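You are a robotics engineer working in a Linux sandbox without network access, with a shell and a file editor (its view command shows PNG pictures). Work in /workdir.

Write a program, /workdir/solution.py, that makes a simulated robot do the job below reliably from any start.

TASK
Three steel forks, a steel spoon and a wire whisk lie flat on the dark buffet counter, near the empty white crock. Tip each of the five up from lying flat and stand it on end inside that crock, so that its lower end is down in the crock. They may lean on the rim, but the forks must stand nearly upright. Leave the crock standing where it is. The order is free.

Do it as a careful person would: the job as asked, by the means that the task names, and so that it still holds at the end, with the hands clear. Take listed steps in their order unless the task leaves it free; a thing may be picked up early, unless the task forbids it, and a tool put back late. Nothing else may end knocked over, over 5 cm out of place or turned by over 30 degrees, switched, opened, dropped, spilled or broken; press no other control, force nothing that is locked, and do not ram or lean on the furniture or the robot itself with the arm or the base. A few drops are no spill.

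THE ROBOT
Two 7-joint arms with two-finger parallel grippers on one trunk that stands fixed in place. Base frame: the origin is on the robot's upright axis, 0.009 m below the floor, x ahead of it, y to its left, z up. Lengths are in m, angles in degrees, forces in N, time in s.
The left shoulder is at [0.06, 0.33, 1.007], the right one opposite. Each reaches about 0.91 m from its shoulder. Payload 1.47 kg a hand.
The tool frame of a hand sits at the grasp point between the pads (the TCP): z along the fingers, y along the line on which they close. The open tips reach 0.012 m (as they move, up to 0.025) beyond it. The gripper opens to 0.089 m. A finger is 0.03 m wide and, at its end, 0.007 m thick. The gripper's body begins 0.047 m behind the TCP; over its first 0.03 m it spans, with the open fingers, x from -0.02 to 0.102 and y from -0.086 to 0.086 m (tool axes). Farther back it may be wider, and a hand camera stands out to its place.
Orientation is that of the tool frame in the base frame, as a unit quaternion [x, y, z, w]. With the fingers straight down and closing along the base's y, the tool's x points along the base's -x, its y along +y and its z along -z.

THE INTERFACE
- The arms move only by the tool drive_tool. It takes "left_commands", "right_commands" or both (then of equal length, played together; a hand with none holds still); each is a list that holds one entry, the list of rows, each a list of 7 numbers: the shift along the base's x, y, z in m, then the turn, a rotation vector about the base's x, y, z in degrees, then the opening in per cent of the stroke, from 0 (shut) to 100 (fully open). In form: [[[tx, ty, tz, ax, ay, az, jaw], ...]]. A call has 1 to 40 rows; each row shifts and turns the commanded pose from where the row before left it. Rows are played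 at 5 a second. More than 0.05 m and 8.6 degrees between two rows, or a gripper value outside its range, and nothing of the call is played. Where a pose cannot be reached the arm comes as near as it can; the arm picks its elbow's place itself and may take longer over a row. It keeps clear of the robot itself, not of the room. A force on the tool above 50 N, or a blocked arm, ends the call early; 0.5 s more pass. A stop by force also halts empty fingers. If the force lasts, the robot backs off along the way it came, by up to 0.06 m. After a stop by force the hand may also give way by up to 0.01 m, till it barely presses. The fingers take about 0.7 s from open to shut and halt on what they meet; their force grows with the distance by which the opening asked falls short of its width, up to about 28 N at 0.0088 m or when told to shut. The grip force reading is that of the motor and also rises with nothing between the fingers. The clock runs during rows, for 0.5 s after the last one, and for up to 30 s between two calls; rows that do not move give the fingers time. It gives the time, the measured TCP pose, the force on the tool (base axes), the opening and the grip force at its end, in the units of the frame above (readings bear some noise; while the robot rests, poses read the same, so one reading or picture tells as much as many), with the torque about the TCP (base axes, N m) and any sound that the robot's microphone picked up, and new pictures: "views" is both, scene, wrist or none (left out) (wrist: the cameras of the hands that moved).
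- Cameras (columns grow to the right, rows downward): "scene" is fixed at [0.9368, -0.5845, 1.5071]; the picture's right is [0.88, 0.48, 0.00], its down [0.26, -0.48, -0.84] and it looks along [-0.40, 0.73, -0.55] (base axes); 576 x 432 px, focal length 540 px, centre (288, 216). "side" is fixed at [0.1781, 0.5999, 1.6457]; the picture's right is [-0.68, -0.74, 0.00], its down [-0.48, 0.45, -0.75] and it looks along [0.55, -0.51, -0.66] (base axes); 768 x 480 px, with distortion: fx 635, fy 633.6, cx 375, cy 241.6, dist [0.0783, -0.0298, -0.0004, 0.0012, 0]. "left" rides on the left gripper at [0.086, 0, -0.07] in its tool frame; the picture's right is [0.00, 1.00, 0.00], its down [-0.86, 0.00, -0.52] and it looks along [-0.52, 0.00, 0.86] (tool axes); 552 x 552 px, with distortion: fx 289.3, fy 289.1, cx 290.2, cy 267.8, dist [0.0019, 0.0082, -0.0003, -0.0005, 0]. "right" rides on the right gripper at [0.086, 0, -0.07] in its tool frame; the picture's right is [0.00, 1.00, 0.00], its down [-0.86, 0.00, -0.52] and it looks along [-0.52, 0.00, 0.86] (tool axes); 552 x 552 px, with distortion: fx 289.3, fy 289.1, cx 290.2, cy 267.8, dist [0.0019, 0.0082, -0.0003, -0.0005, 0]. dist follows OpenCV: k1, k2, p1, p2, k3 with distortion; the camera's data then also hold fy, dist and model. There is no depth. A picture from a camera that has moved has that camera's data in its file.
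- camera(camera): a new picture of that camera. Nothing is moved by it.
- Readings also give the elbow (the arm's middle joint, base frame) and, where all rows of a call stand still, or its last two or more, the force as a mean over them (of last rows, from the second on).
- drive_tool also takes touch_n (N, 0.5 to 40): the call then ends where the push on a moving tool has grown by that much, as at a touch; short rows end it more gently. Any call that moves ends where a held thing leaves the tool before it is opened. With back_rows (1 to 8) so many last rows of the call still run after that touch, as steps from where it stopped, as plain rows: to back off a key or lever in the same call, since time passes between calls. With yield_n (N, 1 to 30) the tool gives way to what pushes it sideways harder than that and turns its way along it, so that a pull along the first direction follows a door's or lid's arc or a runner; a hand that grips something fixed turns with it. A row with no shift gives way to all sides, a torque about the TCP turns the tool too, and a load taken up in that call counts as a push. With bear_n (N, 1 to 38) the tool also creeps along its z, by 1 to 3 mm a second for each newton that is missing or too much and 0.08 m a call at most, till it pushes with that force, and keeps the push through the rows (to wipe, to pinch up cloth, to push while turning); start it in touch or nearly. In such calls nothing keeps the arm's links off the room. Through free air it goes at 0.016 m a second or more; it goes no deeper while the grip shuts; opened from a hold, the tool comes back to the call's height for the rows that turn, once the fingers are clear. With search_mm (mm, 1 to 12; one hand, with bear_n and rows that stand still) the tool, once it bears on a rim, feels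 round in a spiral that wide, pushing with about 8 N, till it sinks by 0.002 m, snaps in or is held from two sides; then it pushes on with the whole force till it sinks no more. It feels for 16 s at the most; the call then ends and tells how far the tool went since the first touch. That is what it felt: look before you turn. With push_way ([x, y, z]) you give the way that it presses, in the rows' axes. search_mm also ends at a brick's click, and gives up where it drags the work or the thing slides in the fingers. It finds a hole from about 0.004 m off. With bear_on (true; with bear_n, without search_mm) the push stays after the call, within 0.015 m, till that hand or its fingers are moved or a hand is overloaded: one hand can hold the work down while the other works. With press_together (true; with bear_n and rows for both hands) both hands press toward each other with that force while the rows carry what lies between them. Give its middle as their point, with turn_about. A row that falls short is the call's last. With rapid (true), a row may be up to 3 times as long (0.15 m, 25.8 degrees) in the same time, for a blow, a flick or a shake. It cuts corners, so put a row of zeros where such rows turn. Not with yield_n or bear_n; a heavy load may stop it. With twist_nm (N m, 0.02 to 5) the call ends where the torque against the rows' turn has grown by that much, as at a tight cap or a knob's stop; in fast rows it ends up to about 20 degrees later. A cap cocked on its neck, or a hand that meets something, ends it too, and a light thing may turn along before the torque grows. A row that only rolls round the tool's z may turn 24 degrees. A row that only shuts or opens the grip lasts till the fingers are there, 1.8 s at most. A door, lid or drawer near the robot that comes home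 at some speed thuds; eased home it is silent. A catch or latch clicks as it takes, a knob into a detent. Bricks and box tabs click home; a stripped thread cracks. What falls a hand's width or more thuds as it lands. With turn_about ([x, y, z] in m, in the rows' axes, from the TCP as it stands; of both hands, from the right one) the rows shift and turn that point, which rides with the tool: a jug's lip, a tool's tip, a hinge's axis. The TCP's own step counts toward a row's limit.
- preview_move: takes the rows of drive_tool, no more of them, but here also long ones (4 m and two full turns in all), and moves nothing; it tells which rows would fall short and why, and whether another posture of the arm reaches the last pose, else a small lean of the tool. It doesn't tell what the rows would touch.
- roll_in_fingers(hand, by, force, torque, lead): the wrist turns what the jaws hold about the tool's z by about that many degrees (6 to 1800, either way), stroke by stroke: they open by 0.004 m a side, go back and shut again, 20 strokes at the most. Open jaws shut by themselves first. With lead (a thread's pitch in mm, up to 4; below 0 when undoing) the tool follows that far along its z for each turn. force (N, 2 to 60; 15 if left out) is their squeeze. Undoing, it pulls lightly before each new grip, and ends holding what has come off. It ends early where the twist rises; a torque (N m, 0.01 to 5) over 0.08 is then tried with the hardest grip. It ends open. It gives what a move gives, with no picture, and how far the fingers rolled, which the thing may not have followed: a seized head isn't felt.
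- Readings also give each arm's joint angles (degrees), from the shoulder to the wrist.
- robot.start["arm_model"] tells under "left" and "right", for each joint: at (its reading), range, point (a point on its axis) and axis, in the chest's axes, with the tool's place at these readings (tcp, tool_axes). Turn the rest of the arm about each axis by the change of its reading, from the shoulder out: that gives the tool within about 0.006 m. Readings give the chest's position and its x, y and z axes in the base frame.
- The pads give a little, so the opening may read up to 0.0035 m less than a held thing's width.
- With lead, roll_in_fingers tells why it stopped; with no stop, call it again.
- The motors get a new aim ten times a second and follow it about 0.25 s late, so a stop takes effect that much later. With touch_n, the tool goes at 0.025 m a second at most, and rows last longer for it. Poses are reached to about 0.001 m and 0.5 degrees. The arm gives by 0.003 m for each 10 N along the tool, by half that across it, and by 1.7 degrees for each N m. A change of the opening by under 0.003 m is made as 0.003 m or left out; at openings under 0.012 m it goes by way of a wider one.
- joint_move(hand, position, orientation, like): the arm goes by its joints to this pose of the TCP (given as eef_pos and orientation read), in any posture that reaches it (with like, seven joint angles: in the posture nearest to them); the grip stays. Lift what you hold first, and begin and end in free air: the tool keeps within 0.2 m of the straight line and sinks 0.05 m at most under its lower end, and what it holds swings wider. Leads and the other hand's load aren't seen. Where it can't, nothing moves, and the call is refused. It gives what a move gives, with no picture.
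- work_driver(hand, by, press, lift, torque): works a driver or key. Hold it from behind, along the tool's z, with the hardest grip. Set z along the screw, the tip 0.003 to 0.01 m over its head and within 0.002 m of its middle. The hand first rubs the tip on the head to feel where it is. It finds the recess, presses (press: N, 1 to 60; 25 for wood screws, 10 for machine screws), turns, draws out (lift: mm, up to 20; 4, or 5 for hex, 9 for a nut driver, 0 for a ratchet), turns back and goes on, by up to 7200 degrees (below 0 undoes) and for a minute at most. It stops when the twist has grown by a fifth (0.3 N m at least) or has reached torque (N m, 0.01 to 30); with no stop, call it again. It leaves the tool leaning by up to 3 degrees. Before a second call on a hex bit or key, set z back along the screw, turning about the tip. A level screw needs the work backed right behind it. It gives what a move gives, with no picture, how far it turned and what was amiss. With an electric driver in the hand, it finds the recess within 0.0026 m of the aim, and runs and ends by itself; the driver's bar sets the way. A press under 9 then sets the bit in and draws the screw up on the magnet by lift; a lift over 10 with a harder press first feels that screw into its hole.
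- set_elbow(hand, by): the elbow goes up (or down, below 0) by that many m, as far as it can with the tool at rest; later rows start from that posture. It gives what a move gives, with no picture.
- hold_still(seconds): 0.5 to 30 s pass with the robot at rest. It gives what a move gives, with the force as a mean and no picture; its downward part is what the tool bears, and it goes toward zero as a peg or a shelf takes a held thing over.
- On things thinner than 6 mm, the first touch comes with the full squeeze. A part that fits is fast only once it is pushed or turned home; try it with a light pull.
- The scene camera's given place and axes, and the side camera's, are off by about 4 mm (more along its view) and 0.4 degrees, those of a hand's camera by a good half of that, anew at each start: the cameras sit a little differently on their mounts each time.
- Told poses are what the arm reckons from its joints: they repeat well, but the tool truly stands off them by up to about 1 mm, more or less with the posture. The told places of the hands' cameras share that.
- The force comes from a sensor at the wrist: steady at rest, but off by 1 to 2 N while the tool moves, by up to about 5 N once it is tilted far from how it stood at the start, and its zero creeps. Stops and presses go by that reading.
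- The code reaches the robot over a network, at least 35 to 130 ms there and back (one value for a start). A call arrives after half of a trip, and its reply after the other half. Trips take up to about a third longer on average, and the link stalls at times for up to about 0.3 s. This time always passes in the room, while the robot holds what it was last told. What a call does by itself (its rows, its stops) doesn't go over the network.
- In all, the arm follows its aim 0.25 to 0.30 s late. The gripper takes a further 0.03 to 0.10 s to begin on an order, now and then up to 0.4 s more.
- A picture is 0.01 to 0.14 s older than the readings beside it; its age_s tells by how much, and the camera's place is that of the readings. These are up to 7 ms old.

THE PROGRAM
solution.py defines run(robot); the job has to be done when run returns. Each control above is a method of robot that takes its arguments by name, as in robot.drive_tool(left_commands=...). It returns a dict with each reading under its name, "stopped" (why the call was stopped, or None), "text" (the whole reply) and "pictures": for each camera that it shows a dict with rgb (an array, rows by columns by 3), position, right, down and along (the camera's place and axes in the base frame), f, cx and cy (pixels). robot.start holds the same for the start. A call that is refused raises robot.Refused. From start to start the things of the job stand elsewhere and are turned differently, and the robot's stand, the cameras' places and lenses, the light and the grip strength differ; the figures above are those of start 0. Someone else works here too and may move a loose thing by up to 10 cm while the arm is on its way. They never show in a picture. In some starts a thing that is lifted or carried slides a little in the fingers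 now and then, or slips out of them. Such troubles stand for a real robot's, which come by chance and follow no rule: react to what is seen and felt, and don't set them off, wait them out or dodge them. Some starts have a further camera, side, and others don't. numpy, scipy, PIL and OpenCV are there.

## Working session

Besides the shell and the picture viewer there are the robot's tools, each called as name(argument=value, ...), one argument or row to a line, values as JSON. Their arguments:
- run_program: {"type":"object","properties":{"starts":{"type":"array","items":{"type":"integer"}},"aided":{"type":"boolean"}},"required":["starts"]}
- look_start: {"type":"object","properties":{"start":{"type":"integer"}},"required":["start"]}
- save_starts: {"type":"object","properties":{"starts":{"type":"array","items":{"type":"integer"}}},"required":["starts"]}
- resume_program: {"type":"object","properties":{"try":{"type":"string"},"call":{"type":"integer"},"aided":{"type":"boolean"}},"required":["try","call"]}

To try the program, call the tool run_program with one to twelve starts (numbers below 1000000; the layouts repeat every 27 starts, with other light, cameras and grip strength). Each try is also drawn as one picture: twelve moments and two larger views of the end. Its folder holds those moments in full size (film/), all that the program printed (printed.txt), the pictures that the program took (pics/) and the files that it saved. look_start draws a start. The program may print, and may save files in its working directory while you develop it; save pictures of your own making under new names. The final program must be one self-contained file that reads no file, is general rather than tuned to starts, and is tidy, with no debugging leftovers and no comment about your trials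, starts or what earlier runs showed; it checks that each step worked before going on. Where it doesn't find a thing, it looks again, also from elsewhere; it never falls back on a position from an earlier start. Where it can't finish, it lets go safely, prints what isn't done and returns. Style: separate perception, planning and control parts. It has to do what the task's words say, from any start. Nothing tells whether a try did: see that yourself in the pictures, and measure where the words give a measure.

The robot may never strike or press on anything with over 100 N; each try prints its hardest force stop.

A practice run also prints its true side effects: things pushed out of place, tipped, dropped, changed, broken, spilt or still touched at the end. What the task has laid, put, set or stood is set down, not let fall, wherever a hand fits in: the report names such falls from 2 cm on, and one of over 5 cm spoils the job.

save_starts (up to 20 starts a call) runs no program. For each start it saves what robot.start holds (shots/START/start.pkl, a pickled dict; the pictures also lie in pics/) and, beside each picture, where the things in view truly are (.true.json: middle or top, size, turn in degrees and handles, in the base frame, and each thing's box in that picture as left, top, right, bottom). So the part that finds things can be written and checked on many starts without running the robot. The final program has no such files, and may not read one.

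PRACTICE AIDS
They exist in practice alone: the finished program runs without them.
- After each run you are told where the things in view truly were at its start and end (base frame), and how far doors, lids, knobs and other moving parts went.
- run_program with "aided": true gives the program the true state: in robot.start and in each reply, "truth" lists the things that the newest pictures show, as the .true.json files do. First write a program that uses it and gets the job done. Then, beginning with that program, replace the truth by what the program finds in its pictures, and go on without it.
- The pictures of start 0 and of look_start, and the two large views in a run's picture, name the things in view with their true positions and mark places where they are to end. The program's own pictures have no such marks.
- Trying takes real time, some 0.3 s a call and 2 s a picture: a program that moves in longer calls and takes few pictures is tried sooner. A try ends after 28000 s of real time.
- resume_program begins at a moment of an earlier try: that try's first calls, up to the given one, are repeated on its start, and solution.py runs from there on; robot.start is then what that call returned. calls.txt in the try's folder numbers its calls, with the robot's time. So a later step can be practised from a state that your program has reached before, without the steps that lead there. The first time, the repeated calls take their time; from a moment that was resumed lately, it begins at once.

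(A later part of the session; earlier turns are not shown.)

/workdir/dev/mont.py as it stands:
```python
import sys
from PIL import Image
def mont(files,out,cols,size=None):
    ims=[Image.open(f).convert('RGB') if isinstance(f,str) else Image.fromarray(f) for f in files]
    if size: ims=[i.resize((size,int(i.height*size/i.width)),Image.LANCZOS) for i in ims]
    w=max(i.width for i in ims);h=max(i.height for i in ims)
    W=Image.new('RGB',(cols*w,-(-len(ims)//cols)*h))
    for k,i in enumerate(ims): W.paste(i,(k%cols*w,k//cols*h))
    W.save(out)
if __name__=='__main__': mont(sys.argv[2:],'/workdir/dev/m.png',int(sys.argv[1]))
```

```bash
cd /workdir && cat src/g_act.py dev/z_log.py dev/b.sh dev/g.sh
```

```text
# ======================================================================================
# Control
# ======================================================================================

class Trouble(Exception):
    """A step did not work."""


class Arm:
    STROKE = 0.0887

    def __init__(self, robot, side):
        self.robot, self.side, self.reply, self.jaw = robot, side, robot.start, 100.0
        self.kinematics = Kinematics(robot.start, side)

    @property
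    def tool(self):
        return Pose(np.array(self.reply[f"{self.side}_eef_pos"]),
                    Rot.from_quat(self.reply[f"{self.side}_orientation"]).as_matrix())

    @property
    def posture(self):
        return np.radians(self.reply[f"{self.side}_joint angles"])

    @property
    def width(self):
        return self.reply[f"{self.side}_grip_width"]

    @property
    def holding(self):
        return self.jaw == 0 and self.width > 0.002

    def play(self, rows, **options):
        """Plays the rows; gives the reason if they were stopped."""
        for first in range(0, len(rows), 40):
            chunk = np.array(rows[first:first + 40], float).tolist()
            self.reply = self.robot.drive_tool(**{f"{self.side}_commands": [chunk]}, **options)
            if self.reply["stopped"]:
                break
        return self.reply["stopped"]

    def drive(self, poses, step=0.015, **options):
        """Goes straight from pose to pose; gives the reason if it was stopped."""
        rows = []
        for start, end in zip([self.tool] + poses, poses):
            shift, twist = end.place - start.place, start.twist_to(end)
            count = int(max(np.linalg.norm(shift) / step, np.linalg.norm(twist) / 5)) + 1
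            rows += [[*shift / count, *twist / count, self.jaw]] * count
        return self.play(rows, **options)

    def set_opening(self, opening, settle=0, **options):
        before, self.jaw = self.jaw, min(100.0, 100 * opening / self.STROKE)
        self.play([[0] * 6 + [jaw] for jaw in [before] * settle + [self.jaw] * 3], **options)

    def glide(self, poses):
        """Follows a route, easing in and out; gives False, unmoved, if the arm would fall short."""
        poses = [self.tool] + poses
        lengths = np.cumsum([0] + [np.linalg.norm([*(b.place - a.place) / 0.035, *a.twist_to(b) / 8]) + 1e-6
                                   for a, b in zip(poses, poses[1:])])
        speeds = np.convolve(np.ones(int(lengths[-1]) + 1), np.ones(4))
        marks = np.append(0, np.cumsum(speeds)) / speeds.sum() * lengths[-1] * (1 - 1e-9)
        places = interp1d(lengths, [pose.place for pose in poses], axis=0)(marks)
        turns = Slerp(lengths, Rot.from_matrix([pose.turn for pose in poses]))(marks)

        def rows(kept):
            twists = (turns[kept[1:]] * turns[kept[:-1]].inv()).as_rotvec(degrees=True)
            return np.column_stack([np.diff(places[kept], axis=0), twists, np.full(len(twists), self.jaw)]).tolist()

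        sketch = rows(np.linspace(0, len(marks) - 1, min(len(marks), 41)).round().astype(int))
        if f"{self.side} hand would fall short" in self.robot.preview_move(**{f"{self.side}_commands": [sketch]}):
            return False
        stopped = self.play(rows(np.arange(len(marks))))
        if stopped or np.linalg.norm(self.tool.place - places[-1]) > 0.01:
            raise Trouble(stopped or "the arm fell short")
        return True

    def lookout(self, inward):
        """A pose high before the shoulder, clear of the counter, looking that far inward."""
        shoulder = self.kinematics.shoulder
        return Pose(shoulder + [0.39, 0, 0.27], tool_turn(-np.sign(shoulder[1]) * inward, 45))

    def swing_to(self, pose):
        """Goes by the joints to a pose well clear of everything, and to an easy posture."""
        postures = self.kinematics.postures(pose.place, pose.turn)
        if not len(postures):
            raise Trouble(f"the {self.side} arm does not reach its lookout")
        self.reply = self.robot.joint_move(hand=self.side, position=pose.place.tolist(),
                                           orientation=Rot.from_matrix(pose.turn).as_quat().tolist(),
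                                           like=np.degrees(postures[0]).tolist())

    def view(self):
        self.play([[0] * 6 + [self.jaw]], views="wrist")
        return View(self.reply["pictures"][self.side], self.tool, self.width)


class Job:
    """Stands the utensils in the crock with one arm, while the other one watches from the side."""

    def __init__(self, robot):
        self.robot = robot
        self.arms = [Arm(robot, "left"), Arm(robot, "right")]
        self.arm = self.watcher = self.scene = self.planner = None
        self.touched = False

    def locate_crock(self):
        views = [View(self.robot.start["pictures"]["scene"])]
        for inward in (20, -15, 50):
            for arm in self.arms:
                arm.swing_to(arm.lookout(inward))
                views.append(arm.view())
            crock = find_crock(views)
            if crock is not None:
                return crock
        raise Trouble("the crock was not found")

    def take_up_stations(self):
        crock = self.locate_crock()
        self.arm, self.watcher = sorted(self.arms, key=lambda arm: np.linalg.norm(arm.kinematics.shoulder - crock))
        ahead = heading_of(crock)
        side = np.sign(self.watcher.kinematics.shoulder[1])
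        self.watcher.swing_to(Pose(crock + spin(UP, ahead) @ [-0.33, side * 0.4, 0.42], tool_turn(ahead - side * 55, 65)))
        self.scene = Scene(Pose(crock - 0.25 * level(ahead), spin(UP, ahead)), crock, [], [],
                           carried(hand_balls(Arm.STROKE) + [0, 0, 0, 0.04], self.watcher.tool))
        self.planner = Planner(self.arm.kinematics, self.scene)

    def travel(self, poses, grasp=None, like=None):
        """Goes through free air to the first of these poses that it finds a way to."""
        balls = hand_balls(self.arm.width) if grasp is None else grasp.balls()
        for pose in poses:
            if len(poses) > 1 and self.planner.around(None).gap(carried(balls, pose), False) < 0.01:
                continue
            goal = self.planner.posture_for([pose], *((self.arm.posture,) if like is None else (like, SAME_POSTURE)))
            routes = [] if goal is None else self.planner.routes(self.arm.posture, goal, balls)
            if any(map(self.arm.glide, itertools.islice(routes, 12))):
                return
        raise Trouble("no free way was found for the arm")

    def withdraw(self):
        """Takes the hand up and back from the counter, and the arm into an easy posture."""
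        tool, lookout = self.arm.tool, self.arm.lookout(0)
        try:
            self.travel([lookout])
        except Trouble:
            self.arm.drive([tool.moved(0.04 * UP - 0.04 * tool.turn[:, 2]), Pose(lookout.place, tool.turn)], 0.03)
        self.arm.swing_to(lookout)

    def check_crock(self, views):
        """Finds the crock again if it has been moved; gives whether it stands where it was."""
        scene = self.scene
        crock, score = fit_crock(views, scene.crock)
        if score < 0.4:
            crock, score = fit_crock(views, scene.crock, 0.05)
        shift = crock - scene.crock
        self.crock_dbg = np.round(shift * 1e3, 1), round(score, 2)
        if score < 0.4 or np.linalg.norm(shift) < 0.012 / len(views):
            return True
        scene.crock = crock
        for utensil in scene.standing:
            utensil.pose = utensil.pose.moved(shift)
        return False

    def survey(self, shift=0.0):
        """Looks over the counter from three places, and finds the crock and what lies round it."""
        scene, views = self.scene, []
        self.arm.set_opening(Arm.STROKE)
        for left, tilt in ((0.2, 38), (0.0, 48), (-0.16, 38)):
            turn = tool_turn(self.planner.outward, tilt)
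            self.travel([Pose(scene.counter([-0.02 - back, left + shift, 0.22]), turn) for back in (0, 0.05, 0.1)])
            views.append(self.arm.view())
        if self.touched:
            self.check_crock(views)
        else:
            scene.crock, _ = fit_crock(views, scene.crock, 0.01, 0.01)
            scene.counter = find_counter(views, scene.crock)
        scene.lying = find_utensils(views, scene.counter, scene.lying, self.missing())
        if len(scene.lying + scene.standing) > len(WANTED):
            scene.standing = [utensil for utensil in scene.standing if utensil.score > 0]

    def missing(self):
        """The kinds of the utensils that have not been seen standing in the crock."""
        done = Counter(utensil.shape for utensil in self.scene.standing if utensil.score > 0) if self.scene else {}
        return list((Counter(WANTED) - Counter(done)).elements())

    def set_counter_height(self, height):
        self.touched = True
        for place in [self.scene.crock, self.scene.counter.place] + [u.pose.place for u in self.scene.lying]:
            place[2] = height

    def aim(self, utensil, grasp):
        """Brings the open fingers close over the utensil and corrects the grasp by a last look."""
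        self.travel([grasp.tool.moved(HOVER * UP)], like=grasp.posture)
        if utensil.shape is not WHISK:
            self.arm.set_opening(grasp.opening)
            if self.arm.drive([grasp.tool.moved(0.03 * UP)], touch_n=5):
                raise Trouble("something is in the way of the fingers")
        seen = fit_utensil(utensil, [self.arm.view()], LYING)
        self.aimed = seen.score
        if seen.score < 0.45 or np.linalg.norm(seen.pose.place - utensil.pose.place) > 0.02:
            raise Trouble(f"the {utensil.shape.name} is no longer where it was")
        if utensil.shape is WHISK:
            self.arm.set_opening(grasp.opening)
        seen.pose.place[2] = utensil.pose.place[2]
        grasp.tool = seen.pose @ utensil.pose.inverse() @ grasp.tool
        utensil.pose = seen.pose

    def pinch(self, grasp):
        """Feels for the counter on both sides of the utensil and shuts the fingers along it."""
        over = grasp.tool.moved(0.7 * (self.arm.tool.place - grasp.tool.place) * UP)
        touch = (self.arm.drive([over, grasp.tool.moved(0.009 * UP)], 0.003, touch_n=3)
                 or self.arm.drive([grasp.tool.moved(-0.02 * UP)], 0.001, touch_n=1.5))
        above = self.arm.tool.place[2] - grasp.tool.place[2]
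        if not touch or above > (0.005 if self.touched else 0.01):
            raise Trouble("the fingers did not come down on the counter")
        if not self.touched:
            self.set_counter_height(self.scene.crock[2] + above)
        self.arm.set_opening(0, settle=3, bear_n=2)

    def clasp(self, grasp):
        """Lowers the fingers round the whisk's wires or a handle's free end, and shuts them."""
        over = grasp.tool.moved(0.9 * (self.arm.tool.place - grasp.tool.place) * UP)
        if self.arm.drive([over, grasp.tool], touch_n=3):
            if self.arm.tool.place[2] > grasp.tool.place[2] + 0.006:
                raise Trouble("the fingers came down on something")
            self.arm.drive([self.arm.tool.moved(0.003 * UP)])
        self.arm.set_opening(0)

    def pick(self, utensil, grasp):
        try:
            self.aim(utensil, grasp)
            (self.pinch if grasp.grounded else self.clasp)(grasp)
            grasp.tool = self.arm.tool
            self.arm.drive([grasp.tool.moved(0.004 * UP)], 0.002)
            if not self.arm.holding or self.arm.width > grasp.width + 0.02:
                self.arm.set_opening(grasp.opening)
                raise Trouble(f"the fingers missed the {utensil.shape.name}")
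        except Trouble:
            self.arm.drive([self.arm.tool.moved(0.04 * UP)])
            raise
        self.scene.lying.remove(utensil)
        if not grasp.by_wires and self.arm.drive([grasp.tool.moved(0.03 * UP)], 0.008):
            raise Trouble(f"the {utensil.shape.name} did not come up with the fingers")

    def lay(self, grasp):
        """Lays the held utensil on the counter, with the tool at the grasp's pose."""
        self.travel([grasp.tool.moved(0.03 * UP)], grasp, grasp.posture)
        self.arm.drive([grasp.tool], 0.004, touch_n=2.5)
        laid = grasp.tool @ grasp.held.pose
        place = np.append(laid.place[:2], self.scene.crock[2])
        self.scene.lying.append(Utensil(grasp.held.shape, Pose(place, spin(UP, heading_of(laid.turn[:, 0])))))
        self.arm.set_opening(grasp.opening)
        self.arm.drive([grasp.tool.moved(HOVER * UP)])

    def shift(self, utensil, grasp, laid):
        """Moves the utensil to another place on the counter."""
        self.pick(utensil, grasp)
        laid.tool.place[2] = grasp.tool.place[2]
        self.lay(laid)

    def inspect(self, grasp):
        """Checks the hold and the crock's place; gives whether both are still as they were."""
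        watched = self.watcher.view()
        steady = self.check_crock([watched])
        if grasp.by_wires:
            before, tool = grasp.held, self.arm.tool
            seen = fit_hanging_whisk(Utensil(WHISK, tool @ before.pose), [self.arm.view(), watched], grasp.station)
            if np.linalg.norm(seen.at(grasp.foot) - tool(before.at(grasp.foot))) > 0.008 and seen.score > 0.35:
                grasp.held, steady = Utensil(WHISK, tool.inverse() @ seen.pose, seen.score), False
        if not self.arm.holding:
            raise Trouble(f"the {grasp.held.shape.name} slipped out of the fingers")
        return steady

    def plan_insertion(self, grasp, within=np.inf):
        plan = self.planner.insertion(grasp, self.arm.posture, within)
        if plan is None:
            raise Trouble("no free place was found in the crock")
        return plan

    def lower(self, plan):
        """Sets the utensil on the crock's floor and leans it over; backs out and gives False if blocked."""
        lowest = plan.way_in[-1]
        if not self.arm.drive(plan.way_in[1:-1], 0.005, touch_n=2):
            self.arm.drive([lowest.moved(-0.012 * UP)], 0.001, touch_n=1.5)
        self.higher = higher = self.arm.tool.place[2] - lowest.place[2] + 0.0015
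        if self.arm.holding and higher < 0.018:
            self.arm.drive([self.arm.tool.moved(0.0015 * UP)])
            self.arm.drive([pose.moved(higher * UP) for pose in plan.way_over], 0.002, touch_n=1.2)
            return True
        passed = [pose for pose in plan.way_in[1:] if pose.place[2] > self.arm.tool.place[2]]
        self.arm.drive(passed[::-1] + plan.way_in[:1], 0.01)
        return False

    def stand(self, utensil, grasp):
        """Takes the utensil by its end, tips it up and stands it in the crock."""
        self.pick(utensil, grasp)
        plan = self.plan_insertion(grasp)
        self.travel(self.planner.tipping_poses(grasp, heading_of(plan.way_in[0].turn[:, 2])), grasp, plan.posture)
        for attempt in range(5):
            self.travel(plan.way_in[:1], grasp, plan.posture)
            if self.inspect(grasp) or attempt >= 2:
                if self.lower(plan):
                    self.arm.set_opening(self.arm.width + grasp.slack)
                    self.arm.drive(plan.way_out, 0.01)
                if not self.arm.holding:
                    return self.confirm(plan.standing)
                self.planner.variety += 2
            plan = self.plan_insertion(grasp, SAME_POSTURE)
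        raise Trouble("the way into the crock is blocked")

    def confirm(self, expected):
        """Looks from two sides whether the utensil stands in the crock as it was meant to."""
        self.scene.standing.append(expected)
        self.arm.set_opening(Arm.STROKE)
        views = []
        for left in (0.07, -0.07):
            self.travel(self.planner.peering_poses(left))
            views.append(self.arm.view())
        self.check_crock(views)
        seen = find_standing(expected, views)
        self.stood = seen and (round(seen.score, 2), np.round(1e3 * (seen.pose.place - expected.pose.place)))
        if seen is None:
            raise Trouble(f"the {expected.shape.name} is not seen standing where it was set")
        self.scene.standing[-1] = seen

    def advance(self):
        """Does the next step; if it fails with the utensil in hand, lays that back where it was."""
        step = self.planner.next_step(self.arm.posture)
        if step is None:
            raise Trouble("nothing that is left can be taken")
        utensil, grasp, laid = step
        try:
            if laid:
                self.shift(utensil, grasp, laid)
            else:
                self.stand(utensil, grasp)
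        finally:
            if self.arm.holding:
                self.lay(grasp)

    def let_go(self):
        """Sets a held thing down on whatever is under it."""
        if self.arm.holding:
            self.arm.drive([self.arm.tool.moved(-0.3 * UP)], 0.005, touch_n=2)
            self.arm.set_opening(self.arm.width + 0.02)

    def work(self):
        self.take_up_stations()
        self.survey()
        failures = 0
        for _ in range(40):
            if not self.missing() or failures > 5:
                break
            try:
                if failures:
                    self.let_go()
                    if failures > 1:
                        self.withdraw()
                    self.survey((0.0, 0.06, -0.06)[(failures - 1) % 3])
                self.planner.variety = 2 * max(0, failures - 1)
                self.advance()
                failures = 0
            except (Trouble, self.robot.Refused) as trouble:
                print(f"Looking again: {trouble}")
                failures += 1
        self.let_go()
        self.withdraw()


def run(robot):
    job = Job(robot)
    try:
        job.work()
    except (Trouble, robot.Refused) as trouble:
        print(f"Stopped: {trouble}")
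    for shape in job.missing():
        print(f"Not done: a {shape.name} is not known to stand in the crock")
    if not job.missing():
        print("All five stand in the crock")

# ---- dev logging ----
import pickle, traceback, time
_REC=[]; _T={}
def _truth():
    T=_T.get('t',[]); return '; '.join(f"{t['name'][:2]} {t['centre']} y{t['yaw']:.0f} t{t['tilt']} {t['foot_top_z']}" for t in T if t['name'] in('fork','spoon','whisk') and (t['tilt']>2 or t['foot_top_z'][1]>0.93))
class _Spy:
    def __init__(s,r): s.r=r; s.start=r.start; s.Refused=r.Refused
    def __getattr__(s,n):
        def f(**k):
            r=getattr(s.r,n)(**k); _T['n']=_T.get('n',0)+1
            if 'truth' in r: _T['t']=r['truth']
            side=k.get('hand') or k.get('camera') or ('left' if 'left_commands' in k else 'right')
            if r.get('pictures'): r['side']=side; _REC.append(('pic',_T['n'],r))
            if side+'_eef_pos' in r: print('     ',_T['n'],n[:5],side[0],{a:b for a,b in k.items() if a in('touch_n','bear_n','views')},'t',r['time'],r[side+'_eef_pos'],'F',r[side+'_force'],'w',r[side+'_grip_width'],'q',np.round(r[side+'_joint angles']).astype(int).tolist(),np.round(np.array(k['like'])-r[side+'_joint angles']).astype(int).tolist() if 'like' in k and np.abs(np.array(k['like'])-r[side+'_joint angles']).max()>3 else '',(r['stopped'] or '')[:90])
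            if n=='preview_move' and 'every row' not in r['text']: print('# PREVIEW',r['text'][:300].replace('\n',' '))
            now={f"{t['name'][:2]} {t['centre']} y{t['yaw']:.0f} t{t['tilt']}" for t in _T.get('t',[]) if t['name'] in('fork','spoon','whisk','cutlery crock')}
            if now-_T.get('old',set()): print('      0      >','; '.join(now-_T.get('old',set())))
            _T['old']=now|{o for o in _T.get('old',set()) if o.endswith('t0')}
            return r
        return f
def _wrap(cls,name,after=None):
    old=getattr(cls,name)
    def new(self,*a,**k):
        try:
            r=old(self,*a,**k)
        finally:
            if cls is Job: _REC.append((name,_T.get('n'),_state(self,a)))
        if after: print('#',name,after(self,r,*a).replace('array','').replace('np.float64','').replace('np.float32','').replace('(','').replace(')','').replace('.,','').replace('.]',']'))
        return r
    setattr(cls,name,new)
def _u(u): return (u.shape.name,u.pose.place.copy(),u.pose.turn.copy(),u.score)
def _state(j,a):
    s=j.scene; g=[x for x in a if isinstance(x,Grasp)]
    return dict(crock=s.crock.copy(),counter=(s.counter.place.copy(),s.counter.turn),lying=[_u(u) for u in s.lying],standing=[_u(u) for u in s.standing],held=[(_u(Utensil(x.held.shape,j.arm.tool@x.held.pose,x.held.score)),x.station) for x in g],truth=_T.get('t'),outward=j.planner.outward,q=j.arm.posture)
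def _err(u):
    c=u.pose([0,0,0.027 if u.shape is WHISK else 0.007]); T=[t for t in _T.get('t',[]) if t['name']==u.shape.name]
    if not T: return ''
    t=min(T,key=lambda t:np.linalg.norm(t['centre']-c)); return f"{np.round(1e3*(c-t['centre'])).astype(int)} t{t['tilt']}"
def _d(u): return f"{u.shape.name[0]} {np.round(u.pose.place,3).tolist()} {heading_of(u.pose.turn[:,0]):.0f} s{u.score:.2f}"
_wrap(Job,'survey',lambda j,r,*a:f"crock {np.round(j.scene.crock,4)} edge {np.round(j.scene.counter.inverse()(j.scene.crock)[0],3)} {heading_of(j.scene.counter.turn[:,0]):.0f} "+' | '.join(map(_d,j.scene.lying)))
_wrap(Job,'aim'); _wrap(Job,'advance')
def _pk(j,r,u,g): _T['held']=g.held.pose; return f"{_d(u)} aim {j.aimed:.2f} st {g.station:.3f} w {j.arm.width} {_err(Utensil(u.shape,j.arm.tool@g.held.pose))}"
_wrap(Job,'pick',_pk)
def _in(j,r,g):
    d=_T['held'].inverse()@g.held.pose; c=g.held.shape.spine(g.station)
    return f"{r} crock {j.crock_dbg} score {g.held.score:.2f} shift {np.round((d(c)-c)*1000)} turn {np.round(Rot.from_matrix(d.turn).as_rotvec(degrees=True))} err {_err(Utensil(g.held.shape,j.arm.tool@g.held.pose))}"
_wrap(Job,'inspect',_in)
_wrap(Job,'confirm',lambda j,r,*a:f"{j.planner.dbg} dz {1e3*j.higher:.0f} {j.stood} crock {j.crock_dbg} "+' | '.join(u.shape.name[0]+_err(u) for u in j.scene.standing))
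def run(robot):
    spy=_Spy(robot); _REC.append(('start',0,robot.start))
    try: _run(spy)
    except Exception: print('# CRASH',traceback.format_exc())
    pickle.dump(_REC,open('log.pkl','wb'))
    print('\n'*3000)
#!/bin/bash
cd /workdir; cat src/*.py > solution.py
if [ "$1" != final ]; then echo "_run=run" >> solution.py; cat dev/z_log.py >> solution.py; fi
python3 -m py_compile solution.py && wc -l solution.py; python3 -m pyflakes solution.py 2>/dev/null
#!/bin/bash
# g.sh RUN  -> summary lines
for d in /workdir/runs/$1*; do echo "== $(basename $d)"; grep -v '^      [0-9]' $d/printed.txt | grep -v '^$' | cut -c1-${2:-260}; done
```

```bash
cd /workdir && cat dev/pl.py dev/rp.py dev/t2.py dev/crop2.py dev/vl.py; ls runs | tail -30
```

```text
exec(open('dev/base.py').read())
def load(s):
    d=pickle.load(open(f'shots/{s}/start.pkl','rb')); T={}
    for f in glob.glob(f'shots/{s}/pics/*.true.json'):
        for t in json.load(open(f))['things']: T[(t['name'],tuple(t.get('centre',())))]=t
    T=list(T.values()); C,U=truths(T)
    h=[-3,-3,-3,-2,-39,-5,-4,7,-47,6,-4,5,-3,-3,-51,6,6,6,4,6,6,-4,-5,-1,-4,6,0][s%27]
    k=min((Kinematics(d,n) for n in('left','right')),key=lambda k:np.linalg.norm(k.shoulder-C))
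    U.sort(key=lambda u:[SPOON,WHISK,FORK].index(u.shape))
    return Planner(k,Scene(Pose(C-0.25*level(h),spin(UP,h)),C,U,[],np.array([[9,9,9,0.1]])))
def gd(P,g):
    x=g.tool.turn[:,0]
    return f'hd {wrap(heading_of(x)-P.outward):.0f} tl {np.degrees(np.arcsin(x[2])):.0f} j7 {np.degrees(g.posture[6]):.0f}'
def sim(P,verbose=True):
    sc=P.scene; near=P.arm.postures(sc.counter.place+0.22*UP,tool_turn(P.outward,45))[0]; out=[]
    for step in range(20):
        if not sc.lying: break
        t=time.time(); act=None
        first=[u for u in sc.lying if u.shape is sc.lying[0].shape]
        for kind,us in (('s',first),('t',sc.lying),('s',sc.lying[len(first):])):
            for u in us:
                if kind=='s': act=P.end_grasp(u,near)
                elif u in first or (u.shape is not WHISK and not P.overhangs(u)): act=P.transfer(u,near)
                if act: break
            if act: break
        if not act: out.append('NONE '+' '.join(u.shape.name for u in sc.lying)); break
        if kind=='t':
            old=u.pose; u.pose=act[1].tool@act[1].held.pose
            out.append(f'{u.shape.name[0]}[{gd(P,act[0])} > {np.degrees(act[1].posture[6]):.0f} d{np.linalg.norm(old.place-u.pose.place):.2f}]' if verbose else f'{u.shape.name[0]}>{np.linalg.norm(old.place-u.pose.place)*100:.0f}')
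        else:
            sc.lying.remove(u); I=P.insertion(act,act.posture)
            out.append(f'{"C" if act.by_wires else u.shape.name[0].upper()}{np.degrees(np.arcsin(act.tool.turn[2,0])):.0f}{P.dbg}'.replace(' ',''))
            sc.standing.append(I.standing)
        if time.time()-t>8: out[-1]+=f'({time.time()-t:.0f}s)'
    return out
if __name__=='__main__':
  for s in (map(int,sys.argv[1:]) if sys.argv[1:] else range(27)):
    P=load(s); print(s,*sim(P,False),flush=True)
exec(open('dev/vl.py').read().split("if __name__")[0])
def replay(run,name,k):
    R=pickle.load(open(f'runs/{run}/log.pkl','rb')); start=R[0][2]
    i=[i for i,r in enumerate(R) if r[0]==name][k]; d=R[i][2]
    side=min(('left','right'),key=lambda n:np.linalg.norm(Kinematics(start,n).shoulder-d['crock'])); other='left' if side=='right' else 'right'
    p=[r[2] for r in R[:i] if r[0]=='pic'][-1]
    sc=Scene(Pose(*d['counter']),d['crock'],[U_(t) for t in d['lying']],[U_(t) for t in d['standing']],carried(hand_balls(0.0887)+[0,0,0,0.04],toolpose(p,other)))
    P=Planner(Kinematics(start,side),sc); tool=toolpose(p,side); g=None
    if d['held']:
        u=U_(d['held'][0][0]); g=Grasp(tool,Utensil(u.shape,tool.inverse()@u.pose),d['held'][0][1],0.06)
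    return P,g,np.radians(p[side+'_joint angles']),d
exec(open('dev/vl.py').read().split("if __name__")[0])
np.set_printoptions(precision=2,suppress=True,linewidth=200)
def stub(u): return Utensil(HANDLE_END,u.pose@Pose(u.shape.spine(u.shape.x[0])-HANDLE_END.spine(HANDLE_END.x[0]),np.eye(3)))
def fit2(g,V,B):
    spread=np.array([0.003,0.005,0.003,12,0,2])
    def poses(c):
        T=g.pose.turn@Rot.from_rotvec(c[:,3:],degrees=True).as_matrix(); return g.pose(c[:,:3]),T
    def L(s,coarse):
        P=poses(s*spread); return flatware_likeness(HANDLE_END,V,*P,coarse,True)-(flatware_likeness(HANDLE_END,B,*P,coarse,True) if B else 0)
    best=np.zeros(6)
    for coarse,w in((True,1),(False,.3)): best,_=climb(lambda s:L(s,coarse)-0.004*(s**2).sum(1),best,[w]*6,7)
    return L(best[None],True)[0],L(best[None],False)[0]
for run in sorted(glob.glob('runs/020*')):
    C=[(d,[vw(p) for p in pics[-2:]]) for name,n,d,pics in steps(run[5:]) if name=='confirm']
    for i,(d,V) in enumerate(C):
        u=U_(d['standing'][-1])
        if u.shape is not FORK or i<2: continue
        g=stub(u); f=lambda a:(100*np.array(a)).round().astype(int)
        print(run[14:],i,'pos',f(fit2(g,V,None)),'neg',f(fit2(g,C[i-1][1],None)),'| diff pos',f(fit2(g,V,C[i-1][1])),'neg',f(fit2(g,C[i-1][1],C[i-2][1])))
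exec(open('dev/vl.py').read().split("if __name")[0])
ims=[]
for run in sys.argv[1].split(','):
    for name,n,d,pics in steps(run):
        if name=='confirm':
          for p in pics[-int(os.environ.get('N',1)):]:
            v=vw(p); c=v.project(d['crock']+0.14*UP).astype(int); R=int(os.environ.get('R',110))
            im=cv2.getRectSubPix(v.rgb,(2*R,2*R),tuple(map(float,c))); im=cv2.resize(im,(300,300),interpolation=cv2.INTER_CUBIC)
            cv2.putText(im,f'{run[9:]} {n}',(5,295),0,0.5,(255,255,0),1); ims.append(im)
mont(ims[:20],'dev/m.png',5,None)
# vl.py RUN step[,step] [max] : overlay pictures taken in these steps
exec(open('dev/base.py').read())
def U_(t): return Utensil(SH[t[0]],Pose(t[1],t[2]),t[3])
def steps(run):
    R=pickle.load(open(glob.glob(f'runs/{run}/log.pkl')[0],'rb')); pics=[]
    for name,n,d in R:
        if name=='pic': pics.append(d)
        elif name!='start': yield name,n,d,pics; pics=[]
if __name__=='__main__':
    ims=[]
    for run in sys.argv[1].split(','):
      for name,n,d,pics in steps(run):
        if name in sys.argv[2].split(',') or str(n) in sys.argv[2].split(','):
            us=[U_(t) for t in d['lying']+d['standing']]+[U_(t[0]) for t in d['held'] if name!='aim']
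            for p in pics:
                im=draw(vw(p),us if not os.environ.get('RAW') else [],d['crock'] if not os.environ.get('RAW') else None); cv2.putText(im,f'{run} {name} {n}',(5,545),0,0.6,(255,255,0),2); ims.append(im)
    sl=eval('slice(%s)'%(sys.argv[3] if len(sys.argv)>3 else 12))
    ims=ims[sl]; mont(ims,'dev/m.png',4 if len(ims)>6 else 3 if len(ims)>4 else 2,460 if len(ims)>6 else None)
012_start1
012_start16
012_start4
013_start0
014_start0
014_start16
014_start9
015_start0
015_start16
016_start0
016_start3
017_start0
017_start3
018_start0
018_start16
018_start4
019_start0
019_start10
019_start16
019_start2
019_start5
019_start6
019_start7
019_start8
020_start0
020_start16
020_start2
020_start5
020_start6
020_start8
```

```bash
cd /workdir && dev/g.sh 020 220 | grep -v '^# PREVIEW' | grep -v '^# pick' | grep -v '^# inspect'
```

```text
== 020_start0
# survey crock [0.8816 0.0679 0.8582] edge 0.25 -3 w [0.766, 0.307, 0.858] -149 s0.80 | f [0.705, 0.148, 0.858] -3 s0.88 | f [0.742, -0.008, 0.858] -2 s0.81 | f [0.701, 0.079, 0.858] -3 s0.73 | s [0.724, -0.11, 0.858] 20
# confirm [-45, -10, 10, 55, 8, 0] dz -2 0.48, [0 0 0] crock [-0.1,  0.6,  0. ], 0.76 s[-10  -2  -1] t81
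# confirm [45, -10, 14, 33, 8, 0] dz -4 0.57, [  2 -23  -4] crock [-0.1,  0.6,  0. ], 0.74 s[-10  -3  -1] t81 | w[-3  6 -4] t73
# confirm [180, 0, 8, 75, 8, 0] dz 1 0.41, [0 0 0] crock [0. , 0.4, 0. ], 0.75 s[-10  -3  -1] t81 | w[-3  6 -4] t73 | f[ 0  0 -2] t98
# confirm [119, -20, 8, 75, 8, 0] dz 2 0.55, [0 0 0] crock [-0.2,  0.6, -0. ], 0.74 s[-10  -3  -1] t81 | w[-3  6 -4] t73 | f[ 0  0 -2] t98 | f[ 4 -1 -1] t101
# confirm [-119, 20, 8, 75, 8, 0] dz 1 0.68, [0 0 0] crock [-0.4,  0.8,  0. ], 0.71 s[-10  -3  -1] t81 | w[-3  6 -4] t73 | f[ 0  0 -2] t98 | f[ 4 -1 -1] t102 | f[ 3 -2 -1] t101
All five stand in the crock
== 020_start16
# survey crock [0.7865 0.3064 0.8572] edge 0.248 6 w [0.66, 0.51, 0.857] 41 s0.75 | f [0.607, 0.287, 0.857] 6 s0.79 | f [0.6, 0.356, 0.857] 6 s0.78 | s [0.658, 0.12, 0.857] -168 s0.71 | f [0.633, 0.235, 0.857] -169 s0.71
Looking again: the spoon is no longer where it was
# survey crock [0.7862 0.3058 0.8575] edge 0.25 6 w [0.662, 0.509, 0.858] 39 s0.78 | f [0.599, 0.357, 0.858] 6 s0.85 | s [0.654, 0.064, 0.858] -158 s0.79 | f [0.633, 0.235, 0.858] -168 s0.78 | f [0.606, 0.287, 0.858] 6 s
# confirm [-45, -50, 12, 55, 0, 0] dz -2 0.76, [0 0 0] crock [0.1, 1.1, 0. ], 0.75 s[ 0  1 -1] t86
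# confirm [45, -20, 14, 75, 0, 0] dz -5 0.63, [-3 -1 -0] crock [-0. ,  1.2,  0. ], 0.71 s[ 0  1 -1] t86 | w[-3 -4 -3] t83
# confirm [125, -50, 8, 75, 0, 0] dz 0 0.52, [0 0 0] crock [0.2, 1.3, 0. ], 0.69 s[ 0  1 -1] t86 | w[-4 -4 -3] t83 | f[4 0 0] t99
Looking again: stopped in row 11 (left hand): the held thing left the tool; the commanded pose is now the measured one
# survey crock [0.7862 0.3058 0.855 ] edge 0.25 6 f [0.626, 0.226, 0.855] 154 s0.73 | f [0.606, 0.287, 0.855] 6 s0.65
# confirm [181, -10, 8, 75, 0, 0] dz -0 0.61, [0 0 0] crock [-0.1,  1.1,  0. ], 0.7 s[ 0  1 -1] t86 | w[-4 -4 -3] t83 | f[4 0 0] t99 | f[3 1 0] t99
# confirm [-125, 50, 8, 75, 0, 0] dz 2 0.48, [0 0 0] crock [-0.1,  1.2,  0. ], 0.69 s[ 0  1 -1] t86 | w[-4 -4 -3] t83 | f[4 0 0] t99 | f[3 1 0] t99 | f[ 0  0 -1] t98
All five stand in the crock
== 020_start2
# survey crock [0.8209 0.15   0.8577] edge 0.25 -3 w [0.714, 0.408, 0.858] -16 s0.82 | f [0.659, 0.26, 0.858] -133 s0.86 | f [0.64, 0.16, 0.858] -3 s0.82 | f [0.636, 0.09, 0.858] -3 s0.81 | s [0.707, -0.003, 0.858] 5 s0.
Looking again: the spoon did not come up with the fingers
# survey crock [0.8209 0.15   0.8559] edge 0.25 -3 w [0.712, 0.407, 0.856] -17 s0.85 | f [0.636, 0.09, 0.856] -3 s0.87 | s [0.701, -0.002, 0.856] 5 s0.84 | f [0.659, 0.26, 0.856] -133 s0.83 | f [0.64, 0.16, 0.856] -3 s0.
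# confirm [-45, -40, 12, 75, 8, 0] dz 1 0.79, [0 0 0] crock [ 0.5,  0.3, -0. ], 0.63 s[ 0  2 -1] t82
# confirm [45, 0, 14, 75, 0, 0] dz 2 0.66, [-4  1  4] crock [1. , 0.1, 0. ], 0.58 s[ 0  2 -1] t82 | w[-4 -2  1] t80
# confirm [125, -50, 8, 75, 8, 0] dz 2 0.53, [0 0 0] crock [0.6, 0.2, 0. ], 0.62 s[ 0  2 -1] t82 | w[-4 -1  1] t80 | f[ 3  0 -2] t98
# confirm [180, 0, 8, 55, 0, 0] dz 1 0.57, [0 0 0] crock [-0. ,  0.4,  0. ], 0.66 s[ 0  2 -1] t82 | w[-4 -1  1] t80 | f[ 3  0 -2] t98 | f[-1  0 -1] t101
# confirm [-125, 50, 8, 75, 8, 0] dz -0 0.47, [0 0 0] crock [-0.2,  0.3,  0. ], 0.65 s[ 0  2 -1] t82 | w[-4 -2  1] t80 | f[ 3  0 -2] t98 | f[-1  0 -1] t101 | f[-1  0 -1] t100
All five stand in the crock
== 020_start5
# survey crock [0.7805 0.0337 0.8549] edge 0.222 -7 w [0.726, 0.317, 0.855] 165 s0.75 | f [0.631, 0.098, 0.855] -6 s0.87 | f [0.73, 0.182, 0.855] 39 s0.83 | f [0.623, 0.029, 0.855] -6 s0.80 | s [0.61, -0.086, 0.855] -43 
# confirm [-45, -40, 12, 75, 8, 0] dz -1 0.77, [0 0 0] crock [-0.5,  0.8,  0. ], 0.73 s[-1  0 -2] t83
# confirm [45, 0, 14, 33, 0, 0] dz -2 0.42, [  1 -20  -5] crock [-0.5,  0.6,  0. ], 0.72 s[-1  0 -2] t83 | w[10  0 11] t56
Looking again: stopped in row 5 (left hand): the held thing left the tool; the commanded pose is now the measured one
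# survey crock [0.7805 0.0337 0.8559] edge 0.222 -7 f [0.729, 0.182, 0.856] 39 s0.87 | f [0.623, 0.029, 0.856] -6 s0.84 | f [0.607, 0.097, 0.856] -12 s0.76
# confirm [125, -50, 8, 75, 8, 0] dz -1 0.48, [0 0 0] crock [-0.8,  0.6,  0. ], 0.69 s[-1  0 -2] t83 | w[10  0 11] t56 | f[ 0  1 -1] t102
# confirm [180, 0, 8, 55, 0, 0] dz -2 0.48, [0 0 0] crock [-0.5,  0.7,  0. ], 0.69 s[-1  0 -2] t83 | w[ 9 -1 10] t59 | f[0 1 0] t102 | f[-1  3 -3] t86
# confirm [-125, 50, 8, 75, 8, 0] dz -2 0.51, [0 0 0] crock [-0.7,  0.6,  0. ], 0.68 s[-1  0 -2] t83 | w[ 9 -1 10] t58 | f[0 1 0] t102 | f[-1  1 -3] t85 | f[ 1  2 -3] t90
All five stand in the crock
== 020_start6
# survey crock [0.8131 0.1272 0.8444] edge 0.235 -3 w [0.741, 0.354, 0.844] 151 s0.73 | f [0.651, 0.162, 0.844] -4 s0.86 | s [0.637, 0.003, 0.844] -4 s0.79 | f [0.646, 0.092, 0.844] -4 s0.78 | f [0.671, 0.234, 0.844] -8 
Looking again: the spoon is no longer where it was
# survey crock [0.813  0.1273 0.8446] edge 0.235 -3 w [0.744, 0.356, 0.845] 152 s0.77 | f [0.67, 0.234, 0.845] -8 s0.88 | f [0.646, 0.093, 0.845] -4 s0.83 | s [0.675, -0.071, 0.845] -6 s0.77 | f [0.65, 0.162, 0.845] -4 s
# confirm [-45, -40, 12, 75, 8, 0] dz 0 0.79, [0 0 0] crock [-0.4,  0.2,  0. ], 0.75 s[ 2  0 -1] t82
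Looking again: no free way was found for the arm
# survey crock [0.813  0.1273 0.8462] edge 0.235 -3 w [0.742, 0.353, 0.846] 151 s0.76 | f [0.67, 0.234, 0.846] -8 s0.89 | f [0.646, 0.092, 0.846] -4 s0.84 | f [0.65, 0.162, 0.846] -4 s0.74
# confirm [45, 0, 14, 33, 0, 0] dz 1 0.69, [  2 -18  -1] crock [-0.4,  0.2, -0. ], 0.73 s[ 2  0 -1] t82 | w[-3 -2 -2] t72
# confirm [125, -50, 8, 75, 8, 0] dz 2 0.51, [0 0 0] crock [-0.5,  0.2,  0. ], 0.72 s[ 2  0 -1] t82 | w[-3 -2 -2] t72 | f[ 1 -2  0] t100
# confirm [180, 0, 8, 75, 0, 0] dz 1 0.41, [0 0 0] crock [-0.7,  0.1,  0. ], 0.72 s[ 2  0 -1] t82 | w[-3 -2 -2] t72 | f[ 1 -2  0] t100 | f[2 2 0] t99
# confirm [-125, 50, 8, 75, 8, 0] dz 1 0.51, [0 0 0] crock [-0.6,  0.2,  0. ], 0.71 s[ 2  0 -1] t82 | w[-3 -2 -2] t72 | f[ 1 -2  0] t100 | f[2 2 0] t99 | f[-3  3 -1] t98
All five stand in the crock
== 020_start8
# survey crock [ 0.6982 -0.4419  0.861 ] edge 0.25 -46 w [0.787, -0.215, 0.861] -71 s0.69 | f [0.53, -0.381, 0.861] 125 s0.80 | f [0.715, -0.309, 0.861] -44 s0.80 | s [0.515, -0.503, 0.861] -44 s0.72 | f [0.574, -0.31, 0
# confirm [-45, -40, 12, 75, 0, 0] dz 4 0.78, [0 0 0] crock [ 7.6, -1.4,  0. ], 0.48 s[4 0 0] t80
Looking again: the whisk is no longer where it was
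# survey crock [ 0.7058 -0.4434  0.8533] edge 0.256 -46 f [0.53, -0.381, 0.853] 125 s0.84 | f [0.716, -0.31, 0.853] -44 s0.83 | f [0.574, -0.311, 0.853] -46 s0.63
# confirm [125, -50, 8, 75, 0, 0] dz 5 0.4, [0 0 0] crock [-0.5,  0.2,  0. ], 0.47 s[ 4 -1  0] t80 | f[ 0 -2 -1] t98
# confirm [181, -10, 8, 75, 0, 0] dz 6 0.39, [0 0 0] crock [-0.8, -0.3, -0. ], 0.47 s[ 4 -1  0] t79 | f[ 0 -2 -1] t98 | f[ 4 -6  0] t101
# confirm [-125, 50, 8, 75, 0, 0] dz 3 0.49, [0 0 0] crock [-1.1, -0.2,  0. ], 0.47 s[ 4 -1  0] t79 | f[ 0 -2 -1] t98 | f[ 4 -6  0] t101 | f[ 4 -3  1] t103
Looking again: nothing that is left can be taken
# survey crock [ 0.7058 -0.4434  0.8533] edge 0.256 -46 
Looking again: nothing that is left can be taken
# survey crock [ 0.7058 -0.4434  0.8533] edge 0.256 -46 w [0.844, -0.153, 0.853] -59 s0.66
Looking again: the whisk is not seen standing where it was set
# survey crock [ 0.7058 -0.4434  0.8533] edge 0.256 -46 
Looking again: nothing that is left can be taken
# survey crock [ 0.7058 -0.4434  0.8533] edge 0.256 -46 
Looking again: nothing that is left can be taken
# survey crock [ 0.7058 -0.4434  0.8533] edge 0.256 -46 
Looking again: nothing that is left can be taken
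# survey crock [ 0.7058 -0.4434  0.8533] edge 0.256 -46 
Looking again: nothing that is left can be taken
# survey crock [ 0.7058 -0.4434  0.8533] edge 0.256 -46 
Looking again: nothing that is left can be taken
Not done: a whisk is not known to stand in the crock
```

View /workdir/runs/020_start2/film.png

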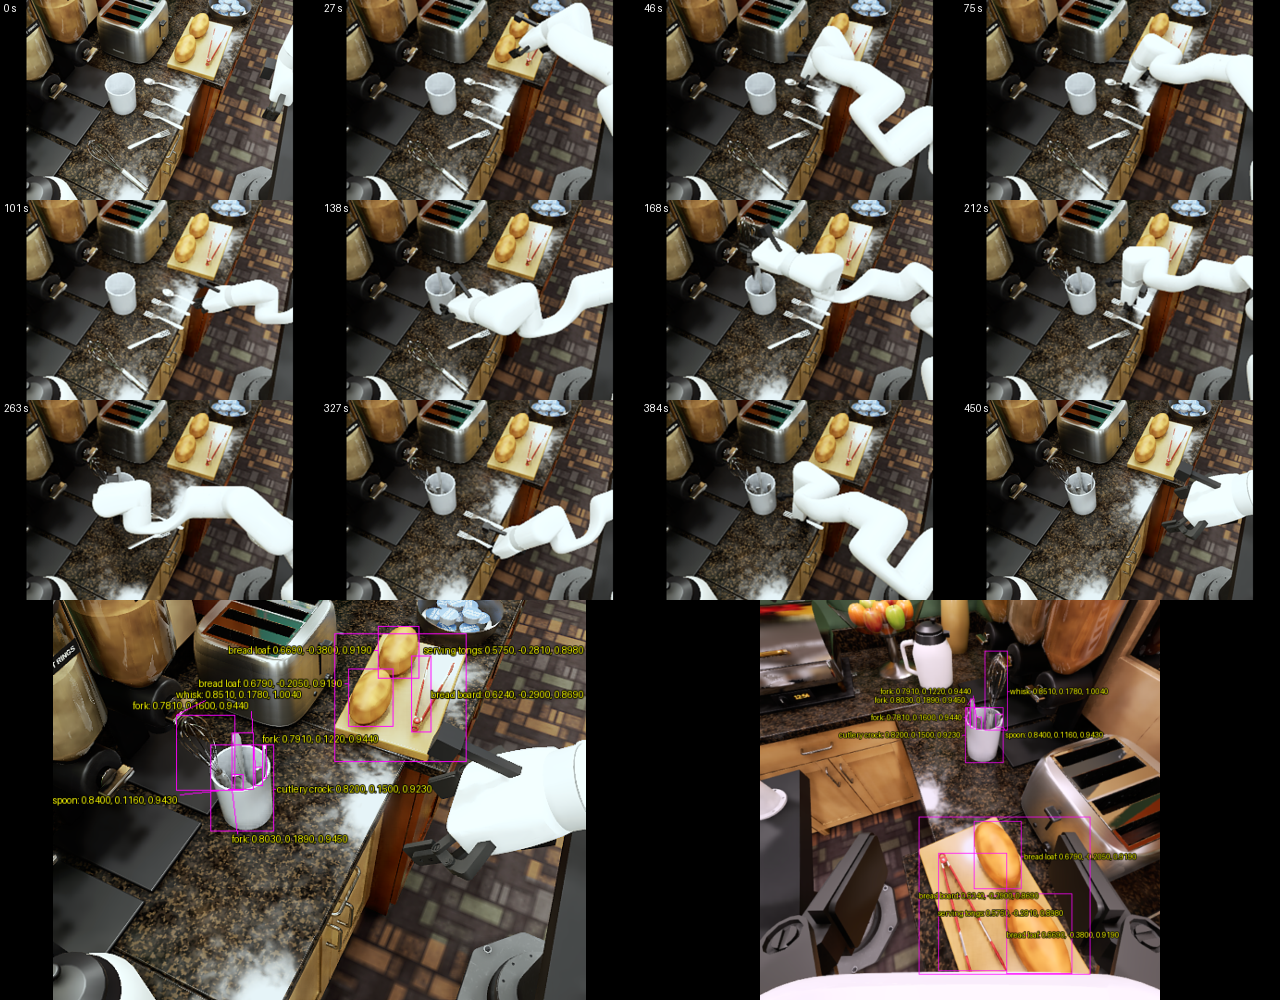

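```bash
cd /workdir && for d in runs/020*; do echo $d $(grep -c '^# PREVIEW' $d/printed.txt); done; grep -B1 '^# PREVIEW' runs/020_start6/printed.txt | cut -c1-230 | head -50; cat dev/base.py
```

```text
runs/020_start0 0
runs/020_start16 5
runs/020_start2 1
runs/020_start5 0
runs/020_start6 26
runs/020_start8 0
# pick w [0.743, 0.355, 0.846] 152 s0.77 aim 0.66 st -0.025 w 0.0216 [4 0 2] t7
# PREVIEW left hand would fall short: row 22, 23, 24, 25 (row 22: joint 3, 7 at its end (1 is at the shoulder); short by 0.001 m and 4.0 degrees; another posture of the arm reaches the last pose)
# PREVIEW left hand would fall short: row 22, 23, 24, 25 (row 22: joint 3, 7 at its end (1 is at the shoulder); short by 0.002 m and 7.0 degrees; another posture of the arm reaches the last pose)
# PREVIEW left hand would fall short: row 22, 23, 24, 25 (row 22: joint 3, 7 at its end (1 is at the shoulder); short by 0.006 m and 8.0 degrees; another posture of the arm reaches the last pose)
# PREVIEW left hand would fall short: row 21, 22, 23, 24, 25 (row 21: joint 3, 7 at its end (1 is at the shoulder); short by 0.003 m and 5.0 degrees; another posture of the arm reaches the last pose)
# PREVIEW left hand would fall short: row 22, 23, 24, 25, 26, 27 (row 22: joint 1, 3, 7 at its end (1 is at the shoulder); short by 0.009 m and 7.0 degrees; another posture of the arm reaches the last pose)
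# PREVIEW left hand would fall short: row 23, 24, 25, 27 (row 23: joint 1, 3, 7 at its end (1 is at the shoulder); short by 0.011 m and 8.0 degrees; another posture of the arm reaches the last pose)
      0      > wh [0.74, 0.354, 0.903] y151 t7
# PREVIEW left hand would fall short: row 21, 23, 24, 26 (row 21: joint 1, 3, 7 at its end (1 is at the shoulder); short by 0.009 m and 8.0 degrees; another posture of the arm reaches the last pose)
# PREVIEW left hand would fall short: row 23, 24, 25 (row 23: joint 3, 7 at its end (1 is at the shoulder); short by 0.008 m and 8.0 degrees; another posture of the arm reaches the last pose)
# PREVIEW left hand would fall short: row 23, 24, 25, 26 (row 23: joint 3, 7 at its end (1 is at the shoulder); short by 0.007 m and 6.0 degrees; another posture of the arm reaches the last pose)
# PREVIEW left hand would fall short: row 21, 22, 23, 24, 25 (row 21: joint 1, 3, 7 at its end (1 is at the shoulder); short by 0.009 m and 7.0 degrees; another posture of the arm reaches the last pose)
# PREVIEW left hand would fall short: row 22, 23, 24, 25 (row 22: joint 3, 7 at its end (1 is at the shoulder); short by 0.007 m and 7.0 degrees; another posture of the arm reaches the last pose)
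# PREVIEW left hand would fall short: row 23, 24, 25, 26 (row 23: joint 3, 7 at its end (1 is at the shoulder); short by 0.008 m and 6.0 degrees; another posture of the arm reaches the last pose)
# PREVIEW left hand would fall short: row 25, 26, 27, 28, 29, 30 (row 25: joint 2, 7 at its end (1 is at the shoulder); short by 0.008 m and 6.0 degrees; another posture of the arm reaches the last pose)
# PREVIEW left hand would fall short: row 24, 25, 26, 27, 28, 29 (row 24: joint 2, 7 at its end (1 is at the shoulder); short by 0.004 m and 4.0 degrees; another posture of the arm reaches the last pose)
--
      0      > wh [0.67, 0.085, 1.025] y-31 t86
# PREVIEW left hand would fall short: row 10 (row 10: the arm can't take that pose from this posture; short by 0.005 m and 5.0 degrees; another posture of the arm reaches the last pose)
      0      > wh [0.67, 0.085, 1.024] y-30 t86
# PREVIEW left hand would fall short: row 13 (row 13: joint 3, 7 at its end (1 is at the shoulder); short by 0.011 m and 2.0 degrees; another posture of the arm reaches the last pose)
# PREVIEW left hand would fall short: row 11, 12 (row 11: the arm can't take that pose from this posture; short by 0.001 m and 3.0 degrees; another posture of the arm reaches the last pose)
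# PREVIEW left hand would fall short: row 8 (row 8: the arm can't take that pose from this posture; short by 0.003 m and 3.0 degrees; another posture of the arm reaches the last pose)
# PREVIEW left hand would fall short: row 9 (row 9: joint 3 at its end (1 is at the shoulder); short by 0.005 m and 7.0 degrees; another posture of the arm reaches the last pose)
# PREVIEW left hand would fall short: row 9 (row 9: the arm can't take that pose from this posture; short by 0.016 m and 3.0 degrees; another posture of the arm reaches the last pose)
# PREVIEW left hand would fall short: row 14, 16 (row 14: joint 3, 7 at its end (1 is at the shoulder); short by 0.013 m and 2.0 degrees; another posture of the arm reaches the last pose)
# PREVIEW left hand would fall short: row 13, 14, 15, 16 (row 13: the arm is stretched; short by 0.011 m and 2.0 degrees; another posture of the arm reaches the last pose)
# PREVIEW left hand would fall short: row 14 (row 14: joint 3, 7 at its end (1 is at the shoulder); short by 0.023 m and 3.0 degrees; another posture of the arm reaches the last pose)
# PREVIEW left hand would fall short: row 16, 18 (row 16: joint 3, 7 at its end (1 is at the shoulder); short by 0.012 m and 2.0 degrees; another posture of the arm reaches the last pose)
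# PREVIEW left hand would fall short: row 10 (row 10: the arm can't take that pose from this posture; short by 0.009 m and 5.0 degrees; another posture of the arm reaches the last pose)
# PREVIEW left hand would fall short: row 14, 15, 16, 17 (row 14: the arm is stretched; short by 0.019 m and 3.0 degrees; another posture of the arm reaches the last pose)
import pickle,json,glob,time,sys,os
sys.path.insert(0,'/workdir/dev')
from mont import mont
exec(''.join(open(f).read() for f in sorted(glob.glob('/workdir/src/*.py'))))
SH={'fork':FORK,'spoon':SPOON,'whisk':WHISK}
def toolpose(d,n): return Pose(np.array(d[n+'_eef_pos']),Rot.from_quat(d[n+'_orientation']).as_matrix())
def vw(d,n=None):
    n=n or d['side']
    v=View(d['pictures'][n],toolpose(d,n),d[n+'_grip_width']) if n in('left','right') else View(d['pictures'][n])
    v.rgb=d['pictures'][n]['rgb']; return v
def truths(T):
    c=[t for t in T if t['name']=='cutlery crock']; C=np.array([*c[0]['centre'][:2],c[0]['foot_top_z'][0]]) if c else None
    U=[]
    for t in T:
        if t['name'] in SH:
            p=np.array([*t['centre'][:2],t['foot_top_z'][0] if C is None else C[2]])
            if t['name']=='whisk': p[:2]=(np.array(t['handles'][0])+0.079*level(t['yaw']))[:2]
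            U.append(Utensil(SH[t['name']],Pose(p,spin(UP,t['yaw']))))
    return C,U
def err(u,U):
    c=[t for t in U if t.shape is u.shape]
    if not c: return 'none'
    t=min(c,key=lambda t:np.linalg.norm(t.pose.place-u.pose.place)); d=t.pose.inverse()@u.pose
    return f"{u.shape.name[0]} {u.score:.2f} {np.round(d.place*1000).astype(int)} {heading_of(d.turn[:,0]):.0f}"
def draw(v,us=(),crock=None,scale=1):
    im=v.rgb.copy(); im[v.clear==0]=im[v.clear==0]//2+np.array([0,0,70],np.uint8); im=cv2.resize(im,None,fx=scale,fy=scale,interpolation=cv2.INTER_CUBIC)
    def dots(P,col):
        for p in (v.project(P)+0.5)*scale-0.5: cv2.circle(im,tuple(np.round(p*4).astype(int).tolist()),5,col,-1,shift=2)
    for u in us:
        if u.shape is WHISK:
            x=WHISK.stations(50); s=unit(np.cross(u.pose.turn[:,0],u.pose.place-v.origin))
            for k in(-1,1): dots(u.at(x)+k*np.outer(WHISK.half_width(x),s),(0,255,0))
        else: dots(u.pose(outline(u.shape,40)[0]),(255,0,0) if u.shape is FORK else (255,0,255))
    if crock is not None:
        for z in(0,CROCK_HEIGHT): dots(crock+z*UP+CROCK_RADIUS*level(np.arange(0,360,10.)),(0,200,255))
    return im
```

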